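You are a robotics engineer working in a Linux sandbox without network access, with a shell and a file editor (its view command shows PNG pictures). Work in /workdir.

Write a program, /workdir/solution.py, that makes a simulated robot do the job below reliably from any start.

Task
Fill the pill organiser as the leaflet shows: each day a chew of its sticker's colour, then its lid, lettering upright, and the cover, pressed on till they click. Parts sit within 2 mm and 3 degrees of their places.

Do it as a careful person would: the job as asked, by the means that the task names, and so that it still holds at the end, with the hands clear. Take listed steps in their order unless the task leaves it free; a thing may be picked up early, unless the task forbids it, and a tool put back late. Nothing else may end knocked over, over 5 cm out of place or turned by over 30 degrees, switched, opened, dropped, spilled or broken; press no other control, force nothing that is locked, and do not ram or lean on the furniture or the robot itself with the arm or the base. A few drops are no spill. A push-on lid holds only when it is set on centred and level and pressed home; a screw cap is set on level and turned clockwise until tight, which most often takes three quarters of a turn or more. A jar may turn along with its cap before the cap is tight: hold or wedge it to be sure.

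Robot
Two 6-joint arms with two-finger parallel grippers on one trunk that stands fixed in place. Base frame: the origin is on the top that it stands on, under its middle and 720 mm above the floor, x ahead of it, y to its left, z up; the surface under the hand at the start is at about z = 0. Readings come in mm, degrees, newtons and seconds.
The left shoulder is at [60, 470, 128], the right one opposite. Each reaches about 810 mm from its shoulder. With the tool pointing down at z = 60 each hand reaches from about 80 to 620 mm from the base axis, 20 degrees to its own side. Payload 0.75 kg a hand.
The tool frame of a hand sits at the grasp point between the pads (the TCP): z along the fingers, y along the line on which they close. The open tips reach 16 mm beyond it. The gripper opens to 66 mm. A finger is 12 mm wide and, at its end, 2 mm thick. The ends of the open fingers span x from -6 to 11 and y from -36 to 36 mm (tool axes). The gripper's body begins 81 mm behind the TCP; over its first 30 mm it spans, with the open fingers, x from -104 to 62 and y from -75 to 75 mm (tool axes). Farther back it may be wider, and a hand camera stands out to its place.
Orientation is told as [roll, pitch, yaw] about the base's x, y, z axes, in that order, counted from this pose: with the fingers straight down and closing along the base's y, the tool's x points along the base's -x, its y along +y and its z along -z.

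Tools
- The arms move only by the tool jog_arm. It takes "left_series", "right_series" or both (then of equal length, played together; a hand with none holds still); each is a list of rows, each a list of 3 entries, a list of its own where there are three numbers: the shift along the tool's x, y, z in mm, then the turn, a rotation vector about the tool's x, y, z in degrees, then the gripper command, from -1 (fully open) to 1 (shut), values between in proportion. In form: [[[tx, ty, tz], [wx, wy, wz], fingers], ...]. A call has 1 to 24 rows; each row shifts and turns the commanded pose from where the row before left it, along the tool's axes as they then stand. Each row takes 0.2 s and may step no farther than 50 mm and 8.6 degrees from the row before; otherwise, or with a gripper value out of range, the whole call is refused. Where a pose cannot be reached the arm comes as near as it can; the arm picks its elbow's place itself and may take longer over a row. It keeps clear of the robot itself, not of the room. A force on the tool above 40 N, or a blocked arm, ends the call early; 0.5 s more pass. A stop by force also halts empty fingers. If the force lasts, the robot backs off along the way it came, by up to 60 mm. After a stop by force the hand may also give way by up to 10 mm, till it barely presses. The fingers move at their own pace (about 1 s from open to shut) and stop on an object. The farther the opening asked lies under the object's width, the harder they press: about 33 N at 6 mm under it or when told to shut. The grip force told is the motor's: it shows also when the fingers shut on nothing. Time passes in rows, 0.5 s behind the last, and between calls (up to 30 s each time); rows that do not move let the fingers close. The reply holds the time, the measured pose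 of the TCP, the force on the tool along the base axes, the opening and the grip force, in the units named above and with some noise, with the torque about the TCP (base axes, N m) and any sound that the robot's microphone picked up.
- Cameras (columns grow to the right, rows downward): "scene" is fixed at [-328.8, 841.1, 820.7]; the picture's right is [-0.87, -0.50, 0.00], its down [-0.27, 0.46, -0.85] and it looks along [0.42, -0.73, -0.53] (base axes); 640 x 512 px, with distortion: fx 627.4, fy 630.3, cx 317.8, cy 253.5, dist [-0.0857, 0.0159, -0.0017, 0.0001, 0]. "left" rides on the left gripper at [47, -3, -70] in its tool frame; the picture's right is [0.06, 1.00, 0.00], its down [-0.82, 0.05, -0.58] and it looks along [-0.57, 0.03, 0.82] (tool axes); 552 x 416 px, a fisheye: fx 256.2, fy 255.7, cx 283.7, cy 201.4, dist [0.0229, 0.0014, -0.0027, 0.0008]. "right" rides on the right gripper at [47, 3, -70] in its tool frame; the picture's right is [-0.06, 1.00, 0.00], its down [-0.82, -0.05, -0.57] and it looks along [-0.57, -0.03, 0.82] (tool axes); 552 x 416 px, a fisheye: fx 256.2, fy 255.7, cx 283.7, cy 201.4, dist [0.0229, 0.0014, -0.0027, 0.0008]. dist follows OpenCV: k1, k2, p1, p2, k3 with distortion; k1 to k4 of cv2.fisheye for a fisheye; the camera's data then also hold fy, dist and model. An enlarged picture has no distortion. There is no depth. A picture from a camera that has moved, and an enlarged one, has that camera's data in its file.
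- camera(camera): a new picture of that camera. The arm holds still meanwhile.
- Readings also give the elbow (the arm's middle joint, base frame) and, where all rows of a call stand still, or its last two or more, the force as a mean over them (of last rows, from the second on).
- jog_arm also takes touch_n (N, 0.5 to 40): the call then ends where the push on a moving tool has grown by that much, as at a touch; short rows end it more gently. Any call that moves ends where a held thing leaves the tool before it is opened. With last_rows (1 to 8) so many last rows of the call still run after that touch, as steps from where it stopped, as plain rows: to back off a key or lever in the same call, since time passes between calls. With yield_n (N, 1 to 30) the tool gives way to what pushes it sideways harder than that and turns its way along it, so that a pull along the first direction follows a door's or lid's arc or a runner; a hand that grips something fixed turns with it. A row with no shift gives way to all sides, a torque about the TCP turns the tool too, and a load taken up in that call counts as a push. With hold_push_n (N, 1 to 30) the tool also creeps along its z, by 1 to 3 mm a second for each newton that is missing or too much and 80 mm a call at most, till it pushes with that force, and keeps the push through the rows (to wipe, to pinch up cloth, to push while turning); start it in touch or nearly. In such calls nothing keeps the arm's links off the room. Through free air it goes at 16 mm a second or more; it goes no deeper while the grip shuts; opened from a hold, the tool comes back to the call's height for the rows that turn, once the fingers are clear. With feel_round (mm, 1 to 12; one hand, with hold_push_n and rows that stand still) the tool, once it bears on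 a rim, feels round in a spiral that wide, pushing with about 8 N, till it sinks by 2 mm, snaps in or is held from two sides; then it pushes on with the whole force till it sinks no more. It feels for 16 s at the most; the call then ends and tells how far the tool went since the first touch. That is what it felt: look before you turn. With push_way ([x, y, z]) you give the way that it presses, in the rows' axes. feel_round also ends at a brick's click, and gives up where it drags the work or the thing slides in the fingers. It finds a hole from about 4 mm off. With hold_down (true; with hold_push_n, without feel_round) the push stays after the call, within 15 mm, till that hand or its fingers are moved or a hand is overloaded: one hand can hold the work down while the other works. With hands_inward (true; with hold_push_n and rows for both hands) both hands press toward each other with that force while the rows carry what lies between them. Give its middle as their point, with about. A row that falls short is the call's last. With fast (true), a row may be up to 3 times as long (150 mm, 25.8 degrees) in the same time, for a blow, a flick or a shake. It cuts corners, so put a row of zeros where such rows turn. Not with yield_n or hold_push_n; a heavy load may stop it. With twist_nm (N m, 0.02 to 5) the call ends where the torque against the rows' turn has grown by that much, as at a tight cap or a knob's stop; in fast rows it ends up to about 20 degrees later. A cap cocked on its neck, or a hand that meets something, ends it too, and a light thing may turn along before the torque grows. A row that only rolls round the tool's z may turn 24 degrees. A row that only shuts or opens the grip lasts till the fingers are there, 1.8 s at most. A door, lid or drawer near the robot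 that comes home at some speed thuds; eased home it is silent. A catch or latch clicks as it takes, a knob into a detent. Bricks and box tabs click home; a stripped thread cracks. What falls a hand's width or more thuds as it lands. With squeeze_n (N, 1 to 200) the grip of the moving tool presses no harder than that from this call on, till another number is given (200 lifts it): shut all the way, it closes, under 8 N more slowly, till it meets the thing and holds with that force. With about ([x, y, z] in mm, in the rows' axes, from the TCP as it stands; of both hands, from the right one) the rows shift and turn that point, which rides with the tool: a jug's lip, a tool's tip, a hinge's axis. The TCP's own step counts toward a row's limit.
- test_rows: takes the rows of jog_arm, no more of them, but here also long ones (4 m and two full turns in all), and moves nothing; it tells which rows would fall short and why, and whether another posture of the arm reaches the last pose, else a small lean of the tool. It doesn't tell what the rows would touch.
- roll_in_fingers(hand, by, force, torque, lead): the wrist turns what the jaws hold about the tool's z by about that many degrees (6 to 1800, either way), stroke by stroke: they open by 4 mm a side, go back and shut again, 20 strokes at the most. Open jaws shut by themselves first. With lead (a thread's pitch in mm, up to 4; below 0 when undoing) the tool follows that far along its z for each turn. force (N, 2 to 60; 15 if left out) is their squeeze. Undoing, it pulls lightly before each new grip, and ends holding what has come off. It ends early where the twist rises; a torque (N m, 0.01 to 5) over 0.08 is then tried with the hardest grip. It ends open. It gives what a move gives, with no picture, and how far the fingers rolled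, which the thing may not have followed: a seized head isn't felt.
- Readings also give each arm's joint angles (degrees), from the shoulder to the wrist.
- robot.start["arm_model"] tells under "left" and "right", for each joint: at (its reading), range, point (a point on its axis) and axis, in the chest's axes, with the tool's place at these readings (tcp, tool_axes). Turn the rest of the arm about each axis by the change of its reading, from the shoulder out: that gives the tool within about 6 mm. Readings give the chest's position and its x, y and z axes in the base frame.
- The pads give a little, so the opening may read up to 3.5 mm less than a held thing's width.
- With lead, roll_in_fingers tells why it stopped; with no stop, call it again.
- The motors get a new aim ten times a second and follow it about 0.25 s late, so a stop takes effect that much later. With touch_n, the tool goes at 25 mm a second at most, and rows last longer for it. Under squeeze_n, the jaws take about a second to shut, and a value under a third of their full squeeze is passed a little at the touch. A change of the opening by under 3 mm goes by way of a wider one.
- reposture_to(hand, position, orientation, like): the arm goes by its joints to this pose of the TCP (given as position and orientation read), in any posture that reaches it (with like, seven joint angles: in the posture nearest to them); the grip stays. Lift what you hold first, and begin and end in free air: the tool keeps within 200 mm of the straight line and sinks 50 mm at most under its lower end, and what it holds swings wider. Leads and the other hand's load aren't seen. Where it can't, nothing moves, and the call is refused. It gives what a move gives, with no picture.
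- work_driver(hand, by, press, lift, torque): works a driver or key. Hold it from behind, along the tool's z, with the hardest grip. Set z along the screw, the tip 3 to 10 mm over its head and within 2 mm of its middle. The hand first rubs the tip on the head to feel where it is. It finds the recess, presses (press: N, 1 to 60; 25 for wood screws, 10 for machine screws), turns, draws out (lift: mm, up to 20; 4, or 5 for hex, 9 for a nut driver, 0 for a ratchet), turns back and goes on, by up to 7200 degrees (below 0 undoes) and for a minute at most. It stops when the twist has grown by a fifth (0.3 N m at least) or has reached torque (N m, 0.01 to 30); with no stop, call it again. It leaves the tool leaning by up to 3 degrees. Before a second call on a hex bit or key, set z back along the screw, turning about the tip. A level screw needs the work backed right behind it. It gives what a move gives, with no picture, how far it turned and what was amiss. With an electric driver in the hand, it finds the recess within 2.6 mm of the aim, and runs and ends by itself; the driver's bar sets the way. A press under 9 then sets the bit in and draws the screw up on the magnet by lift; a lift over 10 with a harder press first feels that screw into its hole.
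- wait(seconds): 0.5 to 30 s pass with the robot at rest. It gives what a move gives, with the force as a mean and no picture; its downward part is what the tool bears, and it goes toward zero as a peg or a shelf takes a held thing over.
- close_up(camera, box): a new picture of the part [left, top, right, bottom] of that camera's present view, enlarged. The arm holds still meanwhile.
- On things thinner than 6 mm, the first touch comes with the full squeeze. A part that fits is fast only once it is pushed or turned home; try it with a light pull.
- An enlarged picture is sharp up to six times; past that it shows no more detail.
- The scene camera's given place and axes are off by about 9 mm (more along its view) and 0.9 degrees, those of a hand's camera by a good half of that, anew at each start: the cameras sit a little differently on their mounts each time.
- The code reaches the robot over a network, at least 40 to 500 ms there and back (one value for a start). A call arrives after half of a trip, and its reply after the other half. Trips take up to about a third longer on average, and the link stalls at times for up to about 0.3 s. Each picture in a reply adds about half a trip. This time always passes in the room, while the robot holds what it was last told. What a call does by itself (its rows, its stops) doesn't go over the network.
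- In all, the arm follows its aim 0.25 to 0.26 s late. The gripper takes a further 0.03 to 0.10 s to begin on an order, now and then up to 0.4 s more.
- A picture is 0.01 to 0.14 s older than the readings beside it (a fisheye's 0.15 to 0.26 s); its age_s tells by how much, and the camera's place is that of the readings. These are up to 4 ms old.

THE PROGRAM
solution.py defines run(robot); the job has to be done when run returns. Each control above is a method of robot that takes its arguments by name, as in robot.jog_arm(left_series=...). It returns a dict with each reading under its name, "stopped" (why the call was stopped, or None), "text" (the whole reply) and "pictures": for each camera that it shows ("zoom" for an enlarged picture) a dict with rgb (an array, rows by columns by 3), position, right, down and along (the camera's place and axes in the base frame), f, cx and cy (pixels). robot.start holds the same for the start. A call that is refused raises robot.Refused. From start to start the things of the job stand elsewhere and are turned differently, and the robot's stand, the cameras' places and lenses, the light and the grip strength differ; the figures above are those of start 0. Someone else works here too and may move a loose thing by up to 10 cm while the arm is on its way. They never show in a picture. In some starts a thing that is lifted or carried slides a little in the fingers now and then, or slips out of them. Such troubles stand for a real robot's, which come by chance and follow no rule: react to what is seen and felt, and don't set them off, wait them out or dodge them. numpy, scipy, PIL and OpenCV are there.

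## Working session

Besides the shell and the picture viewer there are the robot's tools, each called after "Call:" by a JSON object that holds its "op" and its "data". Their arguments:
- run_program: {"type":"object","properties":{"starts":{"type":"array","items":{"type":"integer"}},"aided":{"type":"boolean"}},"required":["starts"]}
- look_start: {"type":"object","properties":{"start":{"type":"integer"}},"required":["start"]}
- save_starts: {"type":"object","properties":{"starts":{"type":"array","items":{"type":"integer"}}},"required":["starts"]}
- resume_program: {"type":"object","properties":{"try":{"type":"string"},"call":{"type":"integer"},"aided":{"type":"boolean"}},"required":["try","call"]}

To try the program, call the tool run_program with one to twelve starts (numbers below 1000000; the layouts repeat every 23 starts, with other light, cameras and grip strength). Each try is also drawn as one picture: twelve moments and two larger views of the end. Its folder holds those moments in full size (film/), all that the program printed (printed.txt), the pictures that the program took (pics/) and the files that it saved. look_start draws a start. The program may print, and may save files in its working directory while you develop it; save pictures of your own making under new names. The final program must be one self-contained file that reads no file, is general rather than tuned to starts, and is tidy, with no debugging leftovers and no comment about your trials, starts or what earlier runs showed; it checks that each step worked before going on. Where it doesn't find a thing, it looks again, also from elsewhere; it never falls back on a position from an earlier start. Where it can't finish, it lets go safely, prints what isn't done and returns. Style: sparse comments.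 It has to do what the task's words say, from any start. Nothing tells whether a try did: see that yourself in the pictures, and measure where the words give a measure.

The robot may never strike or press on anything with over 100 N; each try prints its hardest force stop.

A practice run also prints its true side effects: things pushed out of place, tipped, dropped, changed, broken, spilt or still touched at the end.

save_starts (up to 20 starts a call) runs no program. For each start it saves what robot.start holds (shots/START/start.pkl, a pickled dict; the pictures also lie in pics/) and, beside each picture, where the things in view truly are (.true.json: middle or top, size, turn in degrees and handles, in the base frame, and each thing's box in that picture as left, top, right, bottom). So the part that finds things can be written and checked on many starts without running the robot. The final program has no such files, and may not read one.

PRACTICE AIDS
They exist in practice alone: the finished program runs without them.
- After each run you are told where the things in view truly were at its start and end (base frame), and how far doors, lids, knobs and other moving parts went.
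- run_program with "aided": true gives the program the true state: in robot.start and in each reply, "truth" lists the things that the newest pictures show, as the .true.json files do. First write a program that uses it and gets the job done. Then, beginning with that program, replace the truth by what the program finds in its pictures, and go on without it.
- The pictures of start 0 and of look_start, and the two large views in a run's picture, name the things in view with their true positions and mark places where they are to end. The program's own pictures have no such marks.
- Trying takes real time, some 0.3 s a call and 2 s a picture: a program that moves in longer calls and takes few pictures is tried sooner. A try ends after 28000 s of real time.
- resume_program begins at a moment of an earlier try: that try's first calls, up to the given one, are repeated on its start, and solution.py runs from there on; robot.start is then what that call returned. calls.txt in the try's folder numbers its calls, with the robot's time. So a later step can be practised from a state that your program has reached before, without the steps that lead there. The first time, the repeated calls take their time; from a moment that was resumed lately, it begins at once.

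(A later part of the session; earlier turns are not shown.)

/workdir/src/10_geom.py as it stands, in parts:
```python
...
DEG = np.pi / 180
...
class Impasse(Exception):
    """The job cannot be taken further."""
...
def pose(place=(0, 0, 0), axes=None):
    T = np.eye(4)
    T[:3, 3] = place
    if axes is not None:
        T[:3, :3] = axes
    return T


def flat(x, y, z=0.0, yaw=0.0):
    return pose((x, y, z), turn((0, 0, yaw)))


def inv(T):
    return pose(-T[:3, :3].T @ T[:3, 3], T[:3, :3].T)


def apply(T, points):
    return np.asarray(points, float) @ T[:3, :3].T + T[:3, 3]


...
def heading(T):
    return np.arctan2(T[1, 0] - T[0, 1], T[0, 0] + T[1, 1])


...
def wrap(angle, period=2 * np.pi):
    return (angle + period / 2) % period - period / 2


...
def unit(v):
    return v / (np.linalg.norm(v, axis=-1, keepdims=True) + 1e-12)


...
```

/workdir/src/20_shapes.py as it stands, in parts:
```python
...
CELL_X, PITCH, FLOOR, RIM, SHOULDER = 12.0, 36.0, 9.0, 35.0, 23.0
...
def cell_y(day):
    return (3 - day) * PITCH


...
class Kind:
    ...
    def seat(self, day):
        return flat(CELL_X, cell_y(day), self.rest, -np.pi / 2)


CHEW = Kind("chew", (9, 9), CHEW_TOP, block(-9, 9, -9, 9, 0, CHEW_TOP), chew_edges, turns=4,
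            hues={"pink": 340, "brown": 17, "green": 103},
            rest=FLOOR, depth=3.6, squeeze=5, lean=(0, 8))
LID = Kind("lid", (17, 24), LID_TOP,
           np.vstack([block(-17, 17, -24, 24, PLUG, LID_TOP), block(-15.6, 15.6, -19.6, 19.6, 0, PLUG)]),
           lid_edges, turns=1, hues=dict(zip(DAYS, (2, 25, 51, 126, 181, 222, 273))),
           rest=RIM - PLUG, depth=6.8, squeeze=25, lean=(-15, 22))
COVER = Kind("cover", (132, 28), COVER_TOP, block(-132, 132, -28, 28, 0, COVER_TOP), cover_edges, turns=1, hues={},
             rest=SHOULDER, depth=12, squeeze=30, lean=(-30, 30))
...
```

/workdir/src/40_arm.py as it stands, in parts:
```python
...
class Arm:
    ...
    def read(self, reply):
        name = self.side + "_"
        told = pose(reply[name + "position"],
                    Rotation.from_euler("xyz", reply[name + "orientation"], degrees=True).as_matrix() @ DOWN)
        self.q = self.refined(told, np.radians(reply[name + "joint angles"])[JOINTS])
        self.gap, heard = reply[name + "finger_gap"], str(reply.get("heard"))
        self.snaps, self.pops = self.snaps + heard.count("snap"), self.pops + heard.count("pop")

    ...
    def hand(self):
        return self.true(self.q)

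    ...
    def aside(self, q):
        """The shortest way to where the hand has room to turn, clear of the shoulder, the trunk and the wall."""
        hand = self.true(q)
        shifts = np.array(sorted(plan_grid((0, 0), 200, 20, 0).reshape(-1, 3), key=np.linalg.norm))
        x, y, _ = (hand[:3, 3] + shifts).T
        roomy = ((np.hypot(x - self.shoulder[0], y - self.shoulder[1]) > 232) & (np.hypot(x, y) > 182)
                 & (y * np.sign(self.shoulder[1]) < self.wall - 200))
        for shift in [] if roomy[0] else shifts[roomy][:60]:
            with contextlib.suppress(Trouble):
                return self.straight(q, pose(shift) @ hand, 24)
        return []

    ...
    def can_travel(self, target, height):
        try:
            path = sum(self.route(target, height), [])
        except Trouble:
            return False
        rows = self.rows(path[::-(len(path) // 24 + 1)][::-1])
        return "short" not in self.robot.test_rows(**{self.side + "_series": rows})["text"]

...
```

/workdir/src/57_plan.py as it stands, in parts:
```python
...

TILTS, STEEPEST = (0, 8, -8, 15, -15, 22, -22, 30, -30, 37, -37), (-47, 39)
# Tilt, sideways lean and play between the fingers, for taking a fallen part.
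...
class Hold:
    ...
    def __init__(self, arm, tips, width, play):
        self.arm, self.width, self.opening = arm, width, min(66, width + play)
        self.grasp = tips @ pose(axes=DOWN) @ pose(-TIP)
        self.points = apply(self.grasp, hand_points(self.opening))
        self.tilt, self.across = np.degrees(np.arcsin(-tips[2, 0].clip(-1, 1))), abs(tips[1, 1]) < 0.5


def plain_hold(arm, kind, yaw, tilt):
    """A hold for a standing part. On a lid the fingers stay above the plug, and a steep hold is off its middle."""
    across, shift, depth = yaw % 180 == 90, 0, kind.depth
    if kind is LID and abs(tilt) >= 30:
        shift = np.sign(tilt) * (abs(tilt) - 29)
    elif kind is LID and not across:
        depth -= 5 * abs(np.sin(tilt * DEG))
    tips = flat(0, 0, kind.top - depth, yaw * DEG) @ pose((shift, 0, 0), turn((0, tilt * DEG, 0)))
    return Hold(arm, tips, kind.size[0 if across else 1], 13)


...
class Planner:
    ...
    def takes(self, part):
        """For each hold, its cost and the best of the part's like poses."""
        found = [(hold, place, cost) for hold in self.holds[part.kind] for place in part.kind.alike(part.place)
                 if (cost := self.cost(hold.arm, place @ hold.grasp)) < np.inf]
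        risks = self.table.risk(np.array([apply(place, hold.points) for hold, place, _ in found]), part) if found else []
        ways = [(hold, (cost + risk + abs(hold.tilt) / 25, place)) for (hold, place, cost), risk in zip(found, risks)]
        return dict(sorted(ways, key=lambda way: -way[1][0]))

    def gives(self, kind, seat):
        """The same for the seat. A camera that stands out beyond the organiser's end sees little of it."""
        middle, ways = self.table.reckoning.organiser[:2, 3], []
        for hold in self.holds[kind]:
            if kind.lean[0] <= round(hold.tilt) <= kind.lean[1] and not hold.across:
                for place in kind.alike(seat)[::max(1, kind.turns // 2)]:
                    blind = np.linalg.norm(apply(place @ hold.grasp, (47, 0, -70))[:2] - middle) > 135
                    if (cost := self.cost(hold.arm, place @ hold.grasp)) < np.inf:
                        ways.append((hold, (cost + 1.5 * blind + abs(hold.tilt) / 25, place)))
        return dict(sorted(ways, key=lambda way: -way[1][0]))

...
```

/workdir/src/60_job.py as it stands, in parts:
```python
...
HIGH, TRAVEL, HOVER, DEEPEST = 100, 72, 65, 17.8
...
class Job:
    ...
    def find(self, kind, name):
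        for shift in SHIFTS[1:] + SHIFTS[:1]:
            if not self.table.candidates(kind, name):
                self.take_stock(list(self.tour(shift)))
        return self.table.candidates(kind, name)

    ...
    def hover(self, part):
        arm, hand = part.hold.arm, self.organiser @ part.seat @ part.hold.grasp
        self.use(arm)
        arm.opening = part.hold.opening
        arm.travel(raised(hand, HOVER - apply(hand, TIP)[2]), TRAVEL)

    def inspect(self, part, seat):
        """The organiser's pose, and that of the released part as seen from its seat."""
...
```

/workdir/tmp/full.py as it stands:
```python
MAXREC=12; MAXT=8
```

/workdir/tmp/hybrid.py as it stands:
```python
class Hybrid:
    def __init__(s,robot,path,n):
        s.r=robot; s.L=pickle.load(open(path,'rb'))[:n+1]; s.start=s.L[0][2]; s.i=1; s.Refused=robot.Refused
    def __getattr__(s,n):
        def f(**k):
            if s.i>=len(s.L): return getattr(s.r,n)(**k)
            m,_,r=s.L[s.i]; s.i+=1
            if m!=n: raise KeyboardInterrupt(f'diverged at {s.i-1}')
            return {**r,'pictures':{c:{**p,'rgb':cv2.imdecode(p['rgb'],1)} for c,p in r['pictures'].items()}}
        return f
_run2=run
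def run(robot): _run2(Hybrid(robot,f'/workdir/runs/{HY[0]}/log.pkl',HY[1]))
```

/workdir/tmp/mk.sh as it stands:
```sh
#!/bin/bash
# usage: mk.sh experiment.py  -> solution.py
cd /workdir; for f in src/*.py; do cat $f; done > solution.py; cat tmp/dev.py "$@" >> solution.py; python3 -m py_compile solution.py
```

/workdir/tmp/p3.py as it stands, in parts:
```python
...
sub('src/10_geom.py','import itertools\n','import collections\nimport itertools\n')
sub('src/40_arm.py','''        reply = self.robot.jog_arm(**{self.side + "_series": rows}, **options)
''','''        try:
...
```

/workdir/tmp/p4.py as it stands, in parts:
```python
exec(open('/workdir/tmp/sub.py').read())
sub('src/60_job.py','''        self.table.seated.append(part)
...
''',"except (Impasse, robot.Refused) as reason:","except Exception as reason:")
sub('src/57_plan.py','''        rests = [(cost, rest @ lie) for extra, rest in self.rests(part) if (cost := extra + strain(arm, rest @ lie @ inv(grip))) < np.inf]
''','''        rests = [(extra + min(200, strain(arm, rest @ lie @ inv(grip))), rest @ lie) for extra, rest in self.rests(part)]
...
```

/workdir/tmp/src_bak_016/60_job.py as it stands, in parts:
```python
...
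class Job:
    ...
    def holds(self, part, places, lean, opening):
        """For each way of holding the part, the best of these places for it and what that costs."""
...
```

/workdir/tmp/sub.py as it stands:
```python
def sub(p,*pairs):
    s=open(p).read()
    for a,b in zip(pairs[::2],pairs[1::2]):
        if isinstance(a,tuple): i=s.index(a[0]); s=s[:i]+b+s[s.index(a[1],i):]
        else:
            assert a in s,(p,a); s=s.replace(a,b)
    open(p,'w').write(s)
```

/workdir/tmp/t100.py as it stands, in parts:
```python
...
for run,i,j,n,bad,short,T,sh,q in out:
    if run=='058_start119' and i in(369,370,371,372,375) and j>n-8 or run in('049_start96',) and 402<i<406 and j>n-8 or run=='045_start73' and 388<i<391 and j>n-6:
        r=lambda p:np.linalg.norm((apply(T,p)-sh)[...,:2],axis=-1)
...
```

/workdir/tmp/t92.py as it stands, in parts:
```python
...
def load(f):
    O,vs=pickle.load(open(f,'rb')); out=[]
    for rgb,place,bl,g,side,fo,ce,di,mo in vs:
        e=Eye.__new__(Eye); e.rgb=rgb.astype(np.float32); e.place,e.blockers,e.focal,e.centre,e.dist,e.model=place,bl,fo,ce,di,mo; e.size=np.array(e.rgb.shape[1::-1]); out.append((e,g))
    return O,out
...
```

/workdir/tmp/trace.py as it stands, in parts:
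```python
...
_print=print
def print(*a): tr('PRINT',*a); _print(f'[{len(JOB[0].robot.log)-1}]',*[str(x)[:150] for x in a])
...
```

```bash
cd /workdir && python3 - <<'E'
exec(open('tmp/sub.py').read())
sub('src/40_arm.py',
('        x, y, _ = (hand[:3, 3] + shifts).T','        for shift in [] if roomy[0]'),
'''        tool, wrist = ((apply(hand, (0, 0, -back)) + shifts)[:, :2] for back in (0, 200))
        roomy = ((np.linalg.norm(tool - self.shoulder[:2], axis=1) > 232) & (tool[:, 0] > self.shoulder[0])
                 & (np.linalg.norm([tool, wrist], axis=2).min(0) > 182)
                 & (tool[:, 1] * np.sign(self.shoulder[1]) < self.wall - 200))
''')
sub('src/57_plan.py',
'TILTS, STEEPEST = (0, 8, -8, 15, -15, 22, -22, 30, -30, 37, -37), (-47, 39)','TILTS, STEEPEST = (0, 8, -8, 15, -15, 22, -22, 30, -30, 37, -37, 39, -43), (-47, 39)',
'        shift = np.sign(tilt) * (abs(tilt) - 29)\n','        shift = np.sign(tilt) * min(np.interp(abs(tilt), (29, 37, 39), (0, 8, 16)), kind.half[int(across)] - 7)\n',
'''        ways = [(hold, (cost + risk + abs(hold.tilt) / 25, place)) for''','''        ways = [(hold, (cost + risk + hold.slant, place)) for''',
'''cost + 1.5 * blind + abs(hold.tilt) / 25, place''','''cost + 1.5 * blind + hold.slant, place''',
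'''abs(tips[1, 1]) < 0.5
''','''abs(tips[1, 1]) < 0.5
        self.slant = abs(self.tilt) / 25 + 6 * (abs(self.tilt) > 38)
''')
E
cat > tmp/e1.py <<'E'
HY=('058_start119',368)
_att0=Job.attempt; DID=[]; FORCE=None; PROBE=((0,0),(8,0),(14,0),(20,0))
def attempt(s,kind,day):
    if kind is LID and day==1:
        DID.append(1)
        if len(DID)>4: raise Impasse('guard')
    if len(DID)==1 and day==1:
        part=s.find(LID,'Tuesday')[0]; arm=s.arms[0]; P=part.place
        inward=unit(np.r_[(arm.shoulder-P[:3,3])[:2],0])
        for d,yaw in PROBE:
            part.place=pose(inward*d)@P@flat(0,0,0,yaw*DEG)
            ways=sorted(s.planner.takes(part).items(),key=lambda w:w[1][0])
            for hold,(c,pl) in [w for w in ways if abs(w[0].tilt)>38][:2]:
                ok=arm.can_travel(pl@hold.grasp,TRAVEL); print(d,yaw,bool(hold.across),round(hold.tilt),round(c,1),ok,'' if ok else s.robot.log[-1][2]['text'][28:100])
        part.place=P
        if FORCE: s.planner.holds[LID]=[h for h in s.planner.holds[LID] if abs(h.tilt)<23 or round(h.tilt)==FORCE]
    if kind is LID and day==2: raise Impasse('enough')
    return _att0(s,kind,day)
Job.attempt=attempt
E
tmp/mk.sh tmp/trace.py tmp/full.py tmp/e1.py tmp/hybrid.py
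```

```text
(no output)
```

Call:
{"op": "resume_program", "data": {"try": "058_start119", "call": 368}}

```text
start 119: the program ran to its end; ended at 722 s after 64 calls; force stops 0; side effects: none; picture: runs/061_start119/film.png
truly, at the start (base frame, mm): calcium chew middle [514.0, -114.0, 7.0], turned 87.0 degrees; iron chew middle [329.0, 243.0, 7.0], turned 84.0 degrees; calcium chew middle [133.0, 218.0, 7.0], turned 46.0 degrees; zinc chew middle [98.0, 8.0, 7.0], turned 39.0 degrees; iron chew middle [516.0, 91.0, 7.0], turned 157.0 degrees; calcium chew middle [362.0, 113.0, 7.0], turned -111.0 degrees; zinc chew middle [373.0, 232.0, 7.0], turned 35.0 degrees; monday lid middle [313.0, -416.0, 8.0], turned 71.0 degrees; tuesday lid middle [57.0, -342.0, 8.0], turned -156.0 degrees; wednesday lid middle [464.0, -286.0, 8.0], turned 86.0 degrees; thursday lid middle [427.0, -473.0, 8.0], turned 118.0 degrees; friday lid middle [210.0, -48.0, 8.0], turned -156.0 degrees; saturday lid middle [345.0, -299.0, 8.0], turned -173.0 degrees; sunday lid middle [191.0, -310.0, 8.0], turned -132.0 degrees; organiser cover middle [435.0, -68.0, 13.0], turned -84.0 degrees; pill organiser middle [318.0, -90.0, 20.0], turned -90.0 degrees
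truly, at the end (base frame, mm): calcium chew middle [331.0, -163.0, 16.0], turned 0.0 degrees; calcium chew middle [331.0, -55.0, 16.0], turned 90.0 degrees; zinc chew middle [330.0, -91.0, 16.0], turned 90.0 degrees; iron chew middle [331.0, -127.0, 16.0], turned 0.0 degrees; zinc chew middle [331.0, -198.0, 16.0], turned -90.0 degrees; monday lid middle [331.0, 17.0, 37.0], turned -90.0 degrees; tuesday lid middle [331.0, -19.0, 37.0], turned -90.0 degrees; wednesday lid middle [464.0, -286.0, 8.0], turned 86.0 degrees; thursday lid middle [427.0, -473.0, 8.0], turned 118.0 degrees; friday lid middle [210.0, -48.0, 8.0], turned -156.0 degrees; saturday lid middle [345.0, -299.0, 8.0], turned -173.0 degrees; sunday lid middle [191.0, -310.0, 8.0], turned -132.0 degrees; organiser cover middle [435.0, -68.0, 13.0], turned -84.0 degrees; price ticket middle [230.0, 392.0, 29.0], turned -90.0 degrees; lane divider middle [377.0, 443.0, 30.0], turned -90.0 degrees; lane divider middle [377.0, 407.0, 30.0], turned -90.0 degrees
[369] 0 0 True 39 11.4 True 
[370] 0 0 False -43 22.0 False  row 14 (row 14: the arm would meet the robot's body; short by 22.0 mm a
[371] 8 0 True 39 13.7 True 
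[372] 8 0 False -43 28.5 False  row 14 (row 14: the arm would meet the robot's body; short by 34.0 mm a
[373] 14 0 True 39 16.5 False  row 21 (row 21: the arm would meet the robot's body; short by 18.0 mm a
[374] 14 0 False -43 31.3 False  row 14 (row 14: the arm would meet the robot's body; short by 42.0 mm a
[375] 20 0 True 39 18.7 False  row 19, 20 (row 19: the arm would meet the robot's body; short by 4.0 m
[376] 20 0 False -43 33.8 False  row 14 (row 14: the arm would meet the robot's body; short by 51.0 mm a
[430] Stopped: enough
[432] Not done: Wednesday's lid; Thursday's lid; Friday's lid; Saturday's lid; Sunday's lid; the cover
i0:0.2/0.1 c0:0.4/0.2 i1:0.6/0.3 c1:0.8/0.5 i2:0.3/0.3 c2:0.2/0.1 i3:0.7/0.4 c3:1.0/0.4 i4:0.6/0.1 c4:0.8/0.1 i5:1.0/0.4 i5:0.2/0.5 c5:0.4/0.6 i6:0.4/0.1 c6:0.7/0.4 left 6 calls 433 clock 722.1 real 169 MB 436
```

```bash
cd /workdir && grep -n "PLAN Tue\|grip Tue\|PUT DOWN\|REFUSED" runs/061_start119/trace.txt | tail -6 | cut -c1-160; sed -i 's/37, -37, 39, -43), (-47, 39)/37, -37, 39), (-47, 39)/' src/57_plan.py && sed -i 's/FORCE=None; PROBE=.*/FORCE=39; PROBE=()/' tmp/e1.py && tmp/mk.sh tmp/trace.py tmp/full.py tmp/e1.py tmp/hybrid.py
```

```text
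347:[376]   REFUSED right right hand would fall short: row 14 (row 14: the arm would meet the robot's body; short by 51.0 mm and 0.0 degrees; no c
349:[376] PLAN Tuesday lid right (np.True_, 37) [  63.4 -348.4 -153.4] -> [120. -20.   0.   0.]
355:[388]   grip Tuesday lid 33.3 [ 0.   0.1  0.4 -0.2  0.  -0. ]
359:[397] PUT DOWN [120. -20.   0.   0.   0.   0.]
360:[397] PLAN Tuesday lid left (np.False_, 0) [120.1 -18.3  -0.4] -> [335.9 -17.2  29.  -89.6]
366:[419]   grip Tuesday lid 47.0 [-0.1  0.  -0.   0.   0.6  0. ]
```

Call:
{"op": "resume_program", "data": {"try": "058_start119", "call": 368}}

```text
start 119: the program ran to its end; ended at 716 s after 58 calls; force stops 0; side effects: none; picture: runs/062_start119/film.png
truly, at the start (base frame, mm): calcium chew middle [514.0, -114.0, 7.0], turned 87.0 degrees; iron chew middle [329.0, 243.0, 7.0], turned 84.0 degrees; calcium chew middle [133.0, 218.0, 7.0], turned 46.0 degrees; zinc chew middle [98.0, 8.0, 7.0], turned 39.0 degrees; iron chew middle [516.0, 91.0, 7.0], turned 157.0 degrees; calcium chew middle [362.0, 113.0, 7.0], turned -111.0 degrees; zinc chew middle [373.0, 232.0, 7.0], turned 35.0 degrees; monday lid middle [313.0, -416.0, 8.0], turned 71.0 degrees; tuesday lid middle [57.0, -342.0, 8.0], turned -156.0 degrees; wednesday lid middle [464.0, -286.0, 8.0], turned 86.0 degrees; thursday lid middle [427.0, -473.0, 8.0], turned 118.0 degrees; friday lid middle [210.0, -48.0, 8.0], turned -156.0 degrees; saturday lid middle [345.0, -299.0, 8.0], turned -173.0 degrees; sunday lid middle [191.0, -310.0, 8.0], turned -132.0 degrees; organiser cover middle [435.0, -68.0, 13.0], turned -84.0 degrees; pill organiser middle [318.0, -90.0, 20.0], turned -90.0 degrees
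truly, at the end (base frame, mm): calcium chew middle [331.0, -161.0, 16.0], turned 0.0 degrees; calcium chew middle [331.0, -53.0, 16.0], turned 90.0 degrees; zinc chew middle [330.0, -90.0, 16.0], turned 90.0 degrees; iron chew middle [331.0, -126.0, 16.0], turned 0.0 degrees; zinc chew middle [331.0, -197.0, 16.0], turned -90.0 degrees; monday lid middle [331.0, 19.0, 37.0], turned -90.0 degrees; tuesday lid middle [331.0, -17.0, 37.0], turned -90.0 degrees; wednesday lid middle [464.0, -286.0, 8.0], turned 86.0 degrees; thursday lid middle [427.0, -473.0, 8.0], turned 118.0 degrees; friday lid middle [210.0, -48.0, 8.0], turned -156.0 degrees; saturday lid middle [345.0, -299.0, 8.0], turned -173.0 degrees; sunday lid middle [191.0, -310.0, 8.0], turned -132.0 degrees; organiser cover middle [435.0, -68.0, 13.0], turned -84.0 degrees; price ticket middle [230.0, 392.0, 29.0], turned -90.0 degrees; lane divider middle [377.0, 407.0, 30.0], turned -90.0 degrees; lane divider middle [377.0, 443.0, 30.0], turned -90.0 degrees
[424] Stopped: enough
[426] Not done: Wednesday's lid; Thursday's lid; Friday's lid; Saturday's lid; Sunday's lid; the cover
i0:0.2/0.1 c0:0.4/0.2 i1:0.6/0.3 c1:0.8/0.5 i2:0.3/0.3 c2:0.2/0.1 i3:0.7/0.4 c3:1.0/0.4 i4:0.6/0.1 c4:0.8/0.1 i5:1.0/0.4 i5:0.2/0.5 c5:0.4/0.6 i6:0.4/0.1 c6:0.7/0.4 left 6 calls 427 clock 716.4 real 217 MB 439
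```

```bash
cd /workdir && grep "PLAN Tue\|grip Tue\|PUT DOWN\|REFUSED" runs/062_start119/trace.txt | tail -5 | cut -c1-160; cat > tmp/e2.py <<'E'
def SETUP(job): job.steps=[(CHEW,0),(CHEW,6),(LID,1),(LID,5),(COVER,3)]
def gauge(s,tag):
    out=[]
    for p in [p for p in s.table.seated if p.kind is CHEW]:
        s.hover(p); v=[]
        for k in range(2):
            try:
                o,off=s.inspect(p,p.seat); d=inv(flat(CELL_X,cell_y(p.day),FLOOR))@p.seat@off; v.append((*d[:2,3],wrap(heading(d)/DEG,90)))
            except Trouble as t: pass
        out.append(f'{p.day}:'+(' '.join(f'{x:.2f}' for x in np.mean(v,0)) if v else '?'))
    _print(tag,*out)
_att0=Job.attempt; DID=[]
def attempt(s,kind,day):
    if kind is COVER and not DID: DID.append(1); gauge(s,'before')
    r=_att0(s,kind,day)
    if kind is COVER and not s.steps:
        L=s.robot.log; _print([round(r['clock']-L[i-1][2].get('clock',0),1) for i,(n,k,r) in enumerate(L) if 'hold_push_n' in k]); gauge(s,'after ')
    return r
Job.attempt=attempt
E
tmp/mk.sh tmp/trace.py tmp/full.py tmp/e2.py
```

```text
[368] PLAN Tuesday lid right (np.True_, 39) [  63.4 -348.4 -153.4] -> [120. -20.   0.  45.]
[379]   grip Tuesday lid 33.3 [-0.  -0.4  0.  -0.2  0.   0. ]
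[387] PUT DOWN [120. -20.   0.   0.   0.  45.]
[387] PLAN Tuesday lid right (np.False_, 0) [119.2 -18.9  44.8] -> [336.  -17.1  29.  -89.6]
[408]   grip Tuesday lid 47.0 [ 0.3  0.  -0.1  0.   0.6  0. ]
```

Call:
{"op": "run_program", "data": {"starts": [111,112,114,115,116,117,118], "aided": true}}

```text
start 111: the program ran to its end; ended at 353 s after 209 calls; force stops 0; side effects: none; picture: runs/063_start111/film.png
truly, at the start (base frame, mm): calcium chew middle [200.0, -63.0, 7.0], turned 62.0 degrees; iron chew middle [333.0, 108.0, 7.0], turned 8.0 degrees; calcium chew middle [296.0, 187.0, 7.0], turned 42.0 degrees; zinc chew middle [132.0, 33.0, 7.0], turned -12.0 degrees; iron chew middle [213.0, 127.0, 7.0], turned 174.0 degrees; calcium chew middle [238.0, 174.0, 7.0], turned -47.0 degrees; zinc chew middle [242.0, 80.0, 7.0], turned 114.0 degrees; monday lid middle [509.0, -396.0, 8.0], turned -32.0 degrees; tuesday lid middle [450.0, -523.0, 8.0], turned 0.0 degrees; wednesday lid middle [186.0, -192.0, 8.0], turned 173.0 degrees; thursday lid middle [304.0, -331.0, 8.0], turned -81.0 degrees; friday lid middle [454.0, -312.0, 8.0], turned 90.0 degrees; saturday lid middle [268.0, -425.0, 8.0], turned 117.0 degrees; sunday lid middle [360.0, -440.0, 8.0], turned 161.0 degrees; organiser cover middle [425.0, -129.0, 13.0], turned -97.0 degrees; pill organiser middle [318.0, -90.0, 20.0], turned -90.0 degrees
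truly, at the end (base frame, mm): calcium chew middle [200.0, -63.0, 7.0], turned 62.0 degrees; iron chew middle [333.0, 108.0, 7.0], turned 8.0 degrees; calcium chew middle [331.0, 18.0, 16.0], turned 180.0 degrees; zinc chew middle [331.0, -197.0, 16.0], turned -91.0 degrees; iron chew middle [213.0, 127.0, 7.0], turned 174.0 degrees; calcium chew middle [238.0, 174.0, 7.0], turned -47.0 degrees; zinc chew middle [242.0, 80.0, 7.0], turned 114.0 degrees; monday lid middle [509.0, -396.0, 8.0], turned -32.0 degrees; tuesday lid middle [331.0, -17.0, 37.0], turned -90.0 degrees; wednesday lid middle [186.0, -192.0, 8.0], turned 173.0 degrees; thursday lid middle [304.0, -331.0, 8.0], turned -81.0 degrees; friday lid middle [454.0, -312.0, 8.0], turned 90.0 degrees; saturday lid middle [331.0, -161.0, 37.0], turned -90.0 degrees; sunday lid middle [360.0, -440.0, 8.0], turned 161.0 degrees; organiser cover middle [331.0, -89.0, 35.0], turned -90.0 degrees; lane divider middle [377.0, 443.0, 30.0], turned -90.0 degrees
before 0:0.30 -0.12 -0.55 6:0.19 0.55 -0.58
[1.8, 1.7, 5.9]
after  0:0.44 -0.13 -0.40 6:0.23 0.37 -0.34
[209] The organiser is filled and closed.
i0:0.4/0.4 c0:0.6/0.4 i6:0.6/1.1 c6:1.0/0.5 c0:0.6/0.6 c0:0.6/0.6 c6:0.9/0.6 c6:0.9/0.6 c0:0.7/0.4 c0:0.6/0.4 c6:0.8/0.3 c6:0.8/0.4 left 0 calls 210 clock 353.1 real 475 MB 297

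start 112: the program ran to its end; ended at 408 s after 236 calls; force stops 0; side effects: none; picture: runs/063_start112/film.png
truly, at the start (base frame, mm): calcium chew middle [115.0, -74.0, 7.0], turned -77.0 degrees; iron chew middle [329.0, 226.0, 7.0], turned 106.0 degrees; calcium chew middle [221.0, 5.0, 7.0], turned 101.0 degrees; zinc chew middle [228.0, 62.0, 7.0], turned 64.0 degrees; iron chew middle [403.0, 89.0, 7.0], turned 172.0 degrees; calcium chew middle [136.0, 81.0, 7.0], turned 175.0 degrees; zinc chew middle [278.0, 94.0, 7.0], turned 79.0 degrees; monday lid middle [407.0, -407.0, 8.0], turned 167.0 degrees; tuesday lid middle [292.0, -323.0, 8.0], turned 65.0 degrees; wednesday lid middle [169.0, -133.0, 8.0], turned 12.0 degrees; thursday lid middle [195.0, -218.0, 8.0], turned -90.0 degrees; friday lid middle [232.0, -63.0, 8.0], turned 1.0 degrees; saturday lid middle [155.0, -18.0, 8.0], turned -47.0 degrees; sunday lid middle [110.0, -334.0, 8.0], turned 4.0 degrees; organiser cover middle [442.0, -115.0, 13.0], turned -90.0 degrees; pill organiser middle [318.0, -90.0, 20.0], turned -90.0 degrees
truly, at the end (base frame, mm): calcium chew middle [115.0, -74.0, 7.0], turned -77.0 degrees; iron chew middle [329.0, 226.0, 7.0], turned 106.0 degrees; calcium chew middle [221.0, 5.0, 7.0], turned 101.0 degrees; zinc chew middle [331.0, -197.0, 16.0], turned 0.0 degrees; iron chew middle [403.0, 89.0, 7.0], turned 172.0 degrees; calcium chew middle [331.0, 18.0, 16.0], turned -90.0 degrees; zinc chew middle [278.0, 94.0, 7.0], turned 79.0 degrees; monday lid middle [407.0, -407.0, 8.0], turned 167.0 degrees; tuesday lid middle [330.0, -18.0, 37.0], turned -90.0 degrees; wednesday lid middle [169.0, -133.0, 8.0], turned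 12.0 degrees; thursday lid middle [195.0, -218.0, 8.0], turned -90.0 degrees; friday lid middle [232.0, -63.0, 8.0], turned 1.0 degrees; saturday lid middle [331.0, -162.0, 37.0], turned -90.0 degrees; sunday lid middle [110.0, -334.0, 8.0], turned 4.0 degrees; organiser cover middle [331.0, -90.0, 35.0], turned -90.0 degrees; price ticket middle [230.0, 392.0, 29.0], turned -90.0 degrees
before 0:-0.26 0.04 -0.08 6:0.42 0.31 -0.42
[2.2, 1.9, 5.4]
after  0:0.40 0.41 -0.74 6:-0.14 0.67 -0.79
[236] The organiser is filled and closed.
i0:0.2/0.3 c0:0.1/0.2 i6:0.8/0.3 c6:1.0/0.5 c0:0.4/0.1 c0:0.4/0.0 c6:0.8/0.4 c6:0.8/0.4 c0:0.4/0.8 c0:0.4/0.7 c6:1.0/0.8 c6:1.0/0.8 left 0 calls 237 clock 407.9 real 531 MB 298

start 114: the program ran to its end; ended at 382 s after 231 calls; force stops 0; side effects: none; picture: runs/063_start114/film.png
truly, at the start (base frame, mm): calcium chew middle [85.0, 9.0, 7.0], turned 26.0 degrees; iron chew middle [306.0, 260.0, 7.0], turned 24.0 degrees; calcium chew middle [56.0, 244.0, 7.0], turned -13.0 degrees; zinc chew middle [124.0, -32.0, 7.0], turned 119.0 degrees; iron chew middle [130.0, 22.0, 7.0], turned 152.0 degrees; calcium chew middle [157.0, 133.0, 7.0], turned -64.0 degrees; zinc chew middle [319.0, 126.0, 7.0], turned -32.0 degrees; monday lid middle [146.0, -298.0, 8.0], turned 127.0 degrees; tuesday lid middle [93.0, -141.0, 8.0], turned -179.0 degrees; wednesday lid middle [326.0, -356.0, 8.0], turned 26.0 degrees; thursday lid middle [159.0, -142.0, 8.0], turned -80.0 degrees; friday lid middle [384.0, -442.0, 8.0], turned -15.0 degrees; saturday lid middle [279.0, -453.0, 8.0], turned -108.0 degrees; sunday lid middle [393.0, -183.0, 8.0], turned -76.0 degrees; organiser cover middle [392.0, 8.0, 13.0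], turned -91.0 degrees; lane divider middle [327.0, 457.0, 30.0], turned -90.0 degrees
truly, at the end (base frame, mm): calcium chew middle [85.0, 9.0, 7.0], turned 26.0 degrees; iron chew middle [306.0, 260.0, 7.0], turned 24.0 degrees; calcium chew middle [56.0, 244.0, 7.0], turned -13.0 degrees; zinc chew middle [279.0, -147.0, 16.0], turned 90.0 degrees; iron chew middle [130.0, 22.0, 7.0], turned 152.0 degrees; calcium chew middle [279.0, 69.0, 16.0], turned 0.0 degrees; zinc chew middle [319.0, 126.0, 7.0], turned -32.0 degrees; monday lid middle [146.0, -298.0, 8.0], turned 127.0 degrees; tuesday lid middle [279.0, 33.0, 37.0], turned -90.0 degrees; wednesday lid middle [326.0, -356.0, 8.0], turned 26.0 degrees; thursday lid middle [159.0, -142.0, 8.0], turned -80.0 degrees; friday lid middle [384.0, -442.0, 8.0], turned -15.0 degrees; saturday lid middle [279.0, -111.0, 37.0], turned -90.0 degrees; sunday lid middle [393.0, -183.0, 8.0], turned -76.0 degrees; organiser cover middle [279.0, -39.0, 35.0], turned -90.0 degrees; lane divider middle [327.0, 421.0, 30.0], turned -90.0 degrees
before 0:-0.06 0.81 0.04 6:0.01 0.17 0.20
[2.6, 1.7, 9.3]
after  0:0.06 1.10 -0.26 6:-0.46 -0.05 0.04
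[231] The organiser is filled and closed.
i0:0.7/0.1 c0:0.4/0.0 i6:0.9/0.3 i6:0.2/0.2 c6:0.5/0.3 c0:0.5/0.0 c0:0.5/0.1 c6:0.5/0.2 c6:0.5/0.2 c0:0.8/0.2 c0:0.7/0.3 c6:0.6/0.1 c6:0.6/0.0 left 0 calls 232 clock 381.6 real 536 MB 296

start 115: the program ran to its end; ended at 483 s after 293 calls; force stops 0; side effects: none; picture: runs/063_start115/film.png
truly, at the start (base frame, mm): calcium chew middle [345.0, 181.0, 7.0], turned -69.0 degrees; iron chew middle [140.0, 135.0, 7.0], turned -126.0 degrees; calcium chew middle [183.0, -38.0, 7.0], turned -140.0 degrees; zinc chew middle [352.0, 103.0, 7.0], turned -167.0 degrees; iron chew middle [348.0, 287.0, 7.0], turned -123.0 degrees; calcium chew middle [226.0, 66.0, 7.0], turned 55.0 degrees; zinc chew middle [80.0, -60.0, 7.0], turned -177.0 degrees; monday lid middle [256.0, -294.0, 8.0], turned 91.0 degrees; tuesday lid middle [434.0, -341.0, 8.0], turned -75.0 degrees; wednesday lid middle [562.0, -345.0, 8.0], turned 71.0 degrees; thursday lid middle [157.0, -145.0, 8.0], turned 151.0 degrees; friday lid middle [350.0, -343.0, 8.0], turned 74.0 degrees; saturday lid middle [256.0, -513.0, 8.0], turned 51.0 degrees; sunday lid middle [232.0, -186.0, 8.0], turned -5.0 degrees; organiser cover middle [452.0, -57.0, 13.0], turned -78.0 degrees; lane divider middle [377.0, 479.0, 30.0], turned -90.0 degrees
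truly, at the end (base frame, mm): calcium chew middle [331.0, 17.0, 16.0], turned 91.0 degrees; iron chew middle [140.0, 135.0, 7.0], turned -126.0 degrees; calcium chew middle [183.0, -38.0, 7.0], turned -140.0 degrees; zinc chew middle [352.0, 103.0, 7.0], turned -167.0 degrees; iron chew middle [348.0, 287.0, 7.0], turned -123.0 degrees; calcium chew middle [226.0, 66.0, 7.0], turned 55.0 degrees; zinc chew middle [332.0, -198.0, 16.0], turned 91.0 degrees; monday lid middle [256.0, -294.0, 8.0], turned 91.0 degrees; tuesday lid middle [331.0, -18.0, 37.0], turned -90.0 degrees; wednesday lid middle [562.0, -345.0, 8.0], turned 71.0 degrees; thursday lid middle [157.0, -145.0, 8.0], turned 151.0 degrees; friday lid middle [350.0, -343.0, 8.0], turned 74.0 degrees; saturday lid middle [331.0, -162.0, 37.0], turned -90.0 degrees; sunday lid middle [232.0, -186.0, 8.0], turned -5.0 degrees; organiser cover middle [331.0, -90.0, 35.0], turned -90.0 degrees; lane divider middle [377.0, 407.0, 30.0], turned -90.0 degrees
before 0:-0.24 -0.44 0.19 6:0.59 0.57 0.76
[241] Trying again: the clear cover is not where it was
[2.9, 1.8, 8.7]
after  0:-0.22 -0.41 0.11 6:0.85 0.40 0.90
[293] The organiser is filled and closed.
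i0:0.5/0.3 c0:0.8/0.0 i6:0.8/0.7 c6:1.1/1.0 i6:0.9/1.0 i6:0.9/0.5 c6:1.1/0.9 c0:0.8/0.2 c0:0.8/0.2 c6:1.1/0.8 c6:1.1/0.8 c0:0.8/0.0 c0:0.8/0.2 c6:1.1/0.9 c6:1.1/0.9 left 0 calls 294 clock 483.4 real 640 MB 342

start 116: the program ran to its end; ended at 464 s after 264 calls; force stops 0; side effects: none; picture: runs/063_start116/film.png
truly, at the start (base frame, mm): calcium chew middle [414.0, 141.0, 7.0], turned 129.0 degrees; iron chew middle [479.0, 79.0, 7.0], turned -35.0 degrees; calcium chew middle [250.0, 106.0, 7.0], turned 116.0 degrees; zinc chew middle [328.0, 137.0, 7.0], turned -13.0 degrees; iron chew middle [298.0, 90.0, 7.0], turned 137.0 degrees; calcium chew middle [164.0, 64.0, 7.0], turned -97.0 degrees; zinc chew middle [283.0, 249.0, 7.0], turned -161.0 degrees; tuesday lid middle [203.0, -277.0, 8.0], turned 90.0 degrees; wednesday lid middle [403.0, -488.0, 8.0], turned -127.0 degrees; thursday lid middle [366.0, -322.0, 8.0], turned 23.0 degrees; friday lid middle [122.0, -92.0, 8.0], turned -55.0 degrees; saturday lid middle [264.0, -370.0, 8.0], turned -128.0 degrees; sunday lid middle [188.0, -446.0, 8.0], turned -122.0 degrees; organiser cover middle [463.0, -138.0, 13.0], turned -82.0 degrees; pill organiser middle [318.0, -90.0, 20.0], turned -90.0 degrees; leaflet middle [643.0, -73.0, 133.0], turned -93.0 degrees
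truly, at the end (base frame, mm): calcium chew middle [330.0, 20.0, 16.0], turned -91.0 degrees; iron chew middle [479.0, 79.0, 7.0], turned -35.0 degrees; calcium chew middle [250.0, 106.0, 7.0], turned 116.0 degrees; zinc chew middle [331.0, -196.0, 16.0], turned 1.0 degrees; iron chew middle [298.0, 90.0, 7.0], turned 137.0 degrees; calcium chew middle [164.0, 64.0, 7.0], turned -97.0 degrees; zinc chew middle [283.0, 249.0, 7.0], turned -161.0 degrees; monday lid middle [516.0, -401.0, 8.0], turned 30.0 degrees; tuesday lid middle [330.0, -17.0, 37.0], turned -90.0 degrees; wednesday lid middle [403.0, -488.0, 8.0], turned -127.0 degrees; thursday lid middle [366.0, -322.0, 8.0], turned 23.0 degrees; friday lid middle [122.0, -92.0, 8.0], turned -55.0 degrees; saturday lid middle [330.0, -161.0, 37.0], turned -90.0 degrees; sunday lid middle [188.0, -446.0, 8.0], turned -122.0 degrees; organiser cover middle [330.0, -89.0, 35.0], turned -90.0 degrees; lane divider middle [377.0, 443.0, 30.0], turned -90.0 degrees
before 0:-0.57 0.78 -0.29 6:0.43 0.79 -0.07
[2.2, 2.0, 8.5]
after  0:-0.61 1.20 -0.46 6:0.41 0.96 0.20
[264] The organiser is filled and closed.
i0:0.7/0.2 c0:0.6/0.5 i6:0.4/0.0 c6:0.8/0.1 c0:0.7/0.3 c0:0.7/0.3 c6:1.2/0.1 c6:1.2/0.1 c0:1.0/0.6 c0:1.1/0.3 c6:1.4/0.1 c6:1.4/0.2 left 0 calls 265 clock 463.8 real 571 MB 331

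start 117: the program ran to its end; ended at 465 s after 242 calls; force stops 0; side effects: none; picture: runs/063_start117/film.png
truly, at the start (base frame, mm): calcium chew middle [246.0, 137.0, 7.0], turned -3.0 degrees; iron chew middle [294.0, 158.0, 7.0], turned -96.0 degrees; calcium chew middle [308.0, 197.0, 7.0], turned 26.0 degrees; zinc chew middle [339.0, 330.0, 7.0], turned 6.0 degrees; iron chew middle [236.0, -122.0, 7.0], turned -12.0 degrees; calcium chew middle [514.0, -148.0, 7.0], turned -178.0 degrees; zinc chew middle [185.0, 18.0, 7.0], turned -40.0 degrees; monday lid middle [367.0, -299.0, 8.0], turned 111.0 degrees; tuesday lid middle [402.0, -482.0, 8.0], turned 71.0 degrees; wednesday lid middle [455.0, -291.0, 8.0], turned -171.0 degrees; thursday lid middle [352.0, -405.0, 8.0], turned -37.0 degrees; friday lid middle [120.0, -287.0, 8.0], turned -179.0 degrees; saturday lid middle [186.0, -157.0, 8.0], turned -91.0 degrees; sunday lid middle [90.0, -170.0, 8.0], turned -12.0 degrees; organiser cover middle [426.0, -88.0, 13.0], turned -91.0 degrees; pill organiser middle [318.0, -40.0, 20.0], turned -90.0 degrees
truly, at the end (base frame, mm): calcium chew middle [246.0, 137.0, 7.0], turned -3.0 degrees; iron chew middle [294.0, 158.0, 7.0], turned -96.0 degrees; calcium chew middle [329.0, 68.0, 16.0], turned -180.0 degrees; zinc chew middle [339.0, 330.0, 7.0], turned 6.0 degrees; iron chew middle [236.0, -122.0, 7.0], turned -12.0 degrees; calcium chew middle [514.0, -148.0, 7.0], turned -178.0 degrees; zinc chew middle [330.0, -145.0, 16.0], turned 92.0 degrees; monday lid middle [367.0, -299.0, 8.0], turned 111.0 degrees; tuesday lid middle [330.0, 31.0, 37.0], turned -90.0 degrees; wednesday lid middle [455.0,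 -291.0, 8.0], turned -171.0 degrees; thursday lid middle [352.0, -405.0, 8.0], turned -37.0 degrees; friday lid middle [120.0, -287.0, 8.0], turned -179.0 degrees; saturday lid middle [330.0, -113.0, 37.0], turned -90.0 degrees; sunday lid middle [90.0, -170.0, 8.0], turned -12.0 degrees; organiser cover middle [330.0, -41.0, 35.0], turned -90.0 degrees; price ticket middle [230.0, 442.0, 29.0], turned -90.0 degrees
before 0:-0.74 0.88 -0.16 6:1.69 2.42 1.93
[18.1, 1.9, 7.9]
after  0:-0.66 0.99 0.31 6:0.17 3.62 1.82
[242] The organiser is filled and closed.
i0:0.5/0.6 c0:0.7/0.3 i6:0.8/0.3 c6:0.8/0.6 c0:0.9/0.1 c0:0.9/0.2 c6:3.2/1.9 c6:3.2/1.9 c0:0.9/0.1 c0:0.9/0.5 c6:4.0/1.8 c6:4.0/1.8 left 0 calls 243 clock 464.6 real 554 MB 298

start 118: the program ran to its end; ended at 396 s after 214 calls; force stops 0; side effects: none; picture: runs/063_start118/film.png
truly, at the start (base frame, mm): calcium chew middle [474.0, 75.0, 7.0], turned -106.0 degrees; iron chew middle [278.0, 166.0, 7.0], turned 156.0 degrees; calcium chew middle [282.0, 105.0, 7.0], turned 42.0 degrees; zinc chew middle [195.0, 193.0, 7.0], turned 18.0 degrees; iron chew middle [118.0, 1.0, 7.0], turned 18.0 degrees; calcium chew middle [504.0, 22.0, 7.0], turned -105.0 degrees; zinc chew middle [208.0, -129.0, 7.0], turned 134.0 degrees; monday lid middle [287.0, -445.0, 8.0], turned 38.0 degrees; tuesday lid middle [278.0, -355.0, 8.0], turned 165.0 degrees; wednesday lid middle [153.0, -63.0, 8.0], turned 161.0 degrees; thursday lid middle [376.0, -288.0, 8.0], turned 21.0 degrees; friday lid middle [382.0, -420.0, 8.0], turned -81.0 degrees; saturday lid middle [518.0, -270.0, 8.0], turned -88.0 degrees; sunday lid middle [195.0, -190.0, 8.0], turned -145.0 degrees; organiser cover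 middle [433.0, -96.0, 13.0], turned -95.0 degrees; pill organiser middle [318.0, -90.0, 20.0], turned -90.0 degrees
truly, at the end (base frame, mm): calcium chew middle [474.0, 75.0, 7.0], turned -106.0 degrees; iron chew middle [278.0, 166.0, 7.0], turned 156.0 degrees; calcium chew middle [329.0, 18.0, 16.0], turned 179.0 degrees; zinc chew middle [195.0, 193.0, 7.0], turned 18.0 degrees; iron chew middle [118.0, 1.0, 7.0], turned 18.0 degrees; calcium chew middle [504.0, 22.0, 7.0], turned -105.0 degrees; zinc chew middle [330.0, -197.0, 16.0], turned 90.0 degrees; monday lid middle [287.0, -445.0, 8.0], turned 38.0 degrees; tuesday lid middle [329.0, -17.0, 37.0], turned -90.0 degrees; wednesday lid middle [153.0, -63.0, 8.0], turned 161.0 degrees; thursday lid middle [376.0, -288.0, 8.0], turned 21.0 degrees; friday lid middle [382.0, -420.0, 8.0], turned -81.0 degrees; saturday lid middle [329.0, -161.0, 37.0], turned -90.0 degrees; sunday lid middle [195.0, -190.0, 8.0], turned -145.0 degrees; organiser cover middle [329.0, -89.0, 35.0], turned -90.0 degrees; price ticket middle [230.0, 392.0, 29.0], turned -90.0 degrees
before 0:-0.15 -0.67 -0.44 6:0.39 0.25 -0.01
[2.1, 1.9, 9.7]
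after  0:-0.24 -0.80 -0.29 6:0.54 0.26 -0.19
[214] The organiser is filled and closed.
i0:0.8/0.8 c0:1.0/0.5 i6:0.4/0.0 c6:0.7/0.0 c0:1.0/0.4 c0:1.0/0.4 c6:0.7/0.0 c6:0.7/0.0 c0:1.2/0.3 c0:1.2/0.3 c6:0.8/0.2 c6:0.8/0.2 left 0 calls 215 clock 395.4 real 516 MB 305
```

```bash
cd /workdir; cat > tmp/t107.py <<'E'
import pickle,glob,sys,numpy as np,re
for d in sorted(sum([glob.glob(f'runs/{p}*/log.pkl') for p in sys.argv[1:]],[])):
    L=pickle.load(open(d,'rb')); out=[]
    for i,(n,k,r) in enumerate(L):
        if 'hold_push_n' in k:
            s='right' if 'right_series' in k else 'left'; dt=r['clock']-L[i-1][2].get('clock',0)
            w=r.get(f'the {s} tool went since the first touch'); b=L[i-1][2]
            mv=np.round(np.array(r[s+'_position'])-b[s+'_position'],1)
            if len(out)<2 or dt>2.6: out.append(f"{s[0]}{k['hold_push_n']} {dt:.1f} {' '.join(map(str,mv))} F{' '.join(str(round(x)) for x in b[s+'_contact_force'])}")
    print(d[5:17],' | '.join(out))
E
python3 tmp/t107.py 056 063; grep -n "PLAN Tue" -A 28 runs/063_start117/trace.txt | cut -c1-190
```

```text
056_start101 r15 2.0 0.0 0.7 -3.9 F3 3 4 | r15 1.9 0.5 0.1 -2.2 F2 1 4 | r15 3.5 -0.5 -0.4 -1.8 F-8 -10 6 | r20 6.2 1.6 2.1 -2.5 F-7 -8 0
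056_start102 r15 2.2 0.3 0.7 -1.1 F-4 -10 1 | r15 1.4 0.0 0.1 -0.9 F2 8 6 | r20 5.2 -0.9 -1.0 -4.5 F-8 -12 5
056_start103 l15 3.2 1.1 -0.7 -1.0 F7 -13 2 | r15 1.9 0.4 0.2 -1.6 F-1 -2 2 | r20 17.6 -0.4 0.6 -2.5 F-6 -8 1
056_start104 r15 8.9 0.1 -2.7 -6.0 F-4 -6 2 | r15 2.3 0.7 1.1 -3.9 F2 5 4 | r20 3.6 -0.5 -0.6 -4.3 F-9 -12 0
056_start105 r15 2.9 0.5 0.5 -0.7 F5 8 8 | l15 1.7 -0.2 -0.2 -1.1 F2 -1 6 | r20 7.9 -0.2 0.7 -3.3 F-2 -4 1
056_start106 r15 3.1 0.7 1.3 -0.8 F9 16 4 | r15 1.8 0.0 0.3 -0.5 F1 4 9 | r20 17.4 1.2 2.8 -1.6 F-5 -7 1
056_start107 r15 2.1 0.2 0.1 -5.0 F4 4 3 | r15 3.6 0.7 1.1 -1.0 F8 15 1 | r20 3.4 0.5 2.0 -2.8 F-5 -7 1
056_start108 r15 4.2 0.2 -0.4 -1.6 F11 19 2 | r15 1.9 0.1 -0.5 -1.4 F0 0 4 | r20 7.1 -0.2 0.6 -2.1 F-5 -5 3
056_start109 r15 7.6 0.2 -2.5 -7.3 F-8 -16 -2 | r15 2.0 -0.1 1.6 -2.0 F-3 -5 2 | r15 2.8 -1.0 -0.9 -3.9 F1 0 7 | r20 3.9 -0.4 1.0 -3.9 F-8 -11 1
056_start110 r15 2.5 -0.4 0.8 -1.2 F1 2 6 | r15 1.6 -0.2 0.6 -1.2 F0 1 6 | r20 5.5 -1.4 0.8 -2.3 F-2 -4 2
063_start111 r15 1.8 -0.4 0.6 -1.6 F0 1 4 | r15 1.7 0.4 0.4 -1.2 F1 -1 6 | r20 5.9 -0.2 1.2 -3.6 F-7 -8 0
063_start112 r15 2.2 0.7 1.2 -1.1 F-5 -7 2 | r15 1.9 0.4 0.1 -2.0 F0 0 4 | r20 5.4 1.0 1.4 -0.9 F-3 -6 3
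063_start114 r15 2.6 -0.8 -0.3 -4.5 F-4 -6 5 | r15 1.7 0.0 0.3 -2.0 F0 1 4 | r20 9.3 1.0 1.3 -2.3 F-5 -9 0
063_start115 r15 2.9 -1.1 -0.7 -5.4 F1 2 3 | r15 1.8 -0.7 -0.8 -4.2 F0 1 4 | r20 8.7 0.8 0.9 -2.5 F-5 -8 0
063_start116 r15 2.2 0.6 0.1 -2.4 F-7 -10 0 | r15 2.0 0.2 0.1 -3.3 F0 1 6 | r20 8.5 1.6 2.5 -2.9 F-2 -2 1
063_start117 r15 18.1 -0.5 -0.4 -9.2 F-8 -14 -1 | r15 1.9 0.2 0.8 -1.2 F-5 -6 3 | r20 7.9 -0.3 0.4 -0.7 F-2 -3 3
063_start118 r15 2.1 -0.2 -0.7 -5.7 F0 1 4 | r15 1.9 0.3 -0.5 -3.9 F0 1 3 | r20 9.7 -2.3 -0.5 -2.8 F-7 -11 2
86:[124] PLAN Tuesday lid right (np.False_, 8) [ 407.5 -480.7   70.8] -> [330.9  33.1  29.  -89.5]
87-[130]   measure Tuesday lid 0.96 170 [ 0.1  0.2  0.  -0.5 -0.2 -0.5]
88-[132]   measure Tuesday lid 0.96 177 [-0.   0.2 -0.2  0.2  0.2 -0.2]
89-[135]   settle 0.64
90-[139]   settle 0.55
91-[140]   fingers 0.0 gap 47.0 moved [ 0.1  0.3 -0.3 -0.1  0.  -0.1] elbow 115
92-[140]   grip Tuesday lid 47.0 [-0.2  0.  -0.8  0.  -0.2  0. ]
93-[143]   measure Tuesday lid 0.88 169 [-0.5 -0.1 -2.7  0.  -0.7  0. ]
94-[143]   org True 0.88 447 [-0.2 -0.   0.1 -0.1 -0.4 -0. ]
95-[143]   on seat [ 1.2  2.2  9.7  0.5 -1.  -0. ]
96-[145]   settle 0.88
97-[147]   EVENT snap stopped in row 3 (right hand): it sank and bears again, or is held from two sides; the commanded pose is now the measured one
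98-[147]   SNAP True Tuesday lid [-1.   0.7 -2.2 -0.1  1.8 -0. ]
99-[147] DONE lid 1
100-[148]   fingers 61.0 gap 61.0 moved [ 0.   0.3  0.1 -0.1  0.1 -0.1] elbow 61
101-[151]   org True 0.89 437 [-0.1 -0.   0.1 -0.1 -0.5 -0. ]
102-[151]   measure Tuesday lid 0.90 198 [ 0.6 -0.1  0.2  0.1  0.1 -0.1]
103-[151] SEEN Tuesday lid 1 [ 0.6 -0.1  0.   0.   0.  -0.1] truth [ 0.  0. 37.] yaw 0 tilt 0
104-[151] PLAN Saturday lid right (np.False_, 0) [ 187.2 -156.9  -90. ] -> [ 332.5 -110.8   29.   -89.4]
105-[157]   measure Saturday lid 0.95 206 [ 0.4  0.1  0.4 -0.6 -0.5  0.9]
106-[159]   measure Saturday lid 0.98 211 [ 0.3  0.   0.6 -0.3 -0.1  0.1]
107-[161]   settle 0.96
108-[163]   settle 0.7
109-[164]   fingers 0.0 gap 47.0 moved [-0.2  0.4  0.  -0.1  0.   0. ] elbow 118
110-[164]   grip Saturday lid 47.0 [-0.3  0.   0.5  0.   0.6  0. ]
111-[166]   measure Saturday lid 0.90 130 [ 0.   0.2 -0.5 -0.6  0.8 -0. ]
112-[166]   org True 0.83 374 [-0.1 -0.   0.1  0.2 -0.4 -0.1]
113-[166]   on seat [-1.2 -1.  12.4 -0.6  0.3 -0.1]
114-[170]   settle 0.7
```

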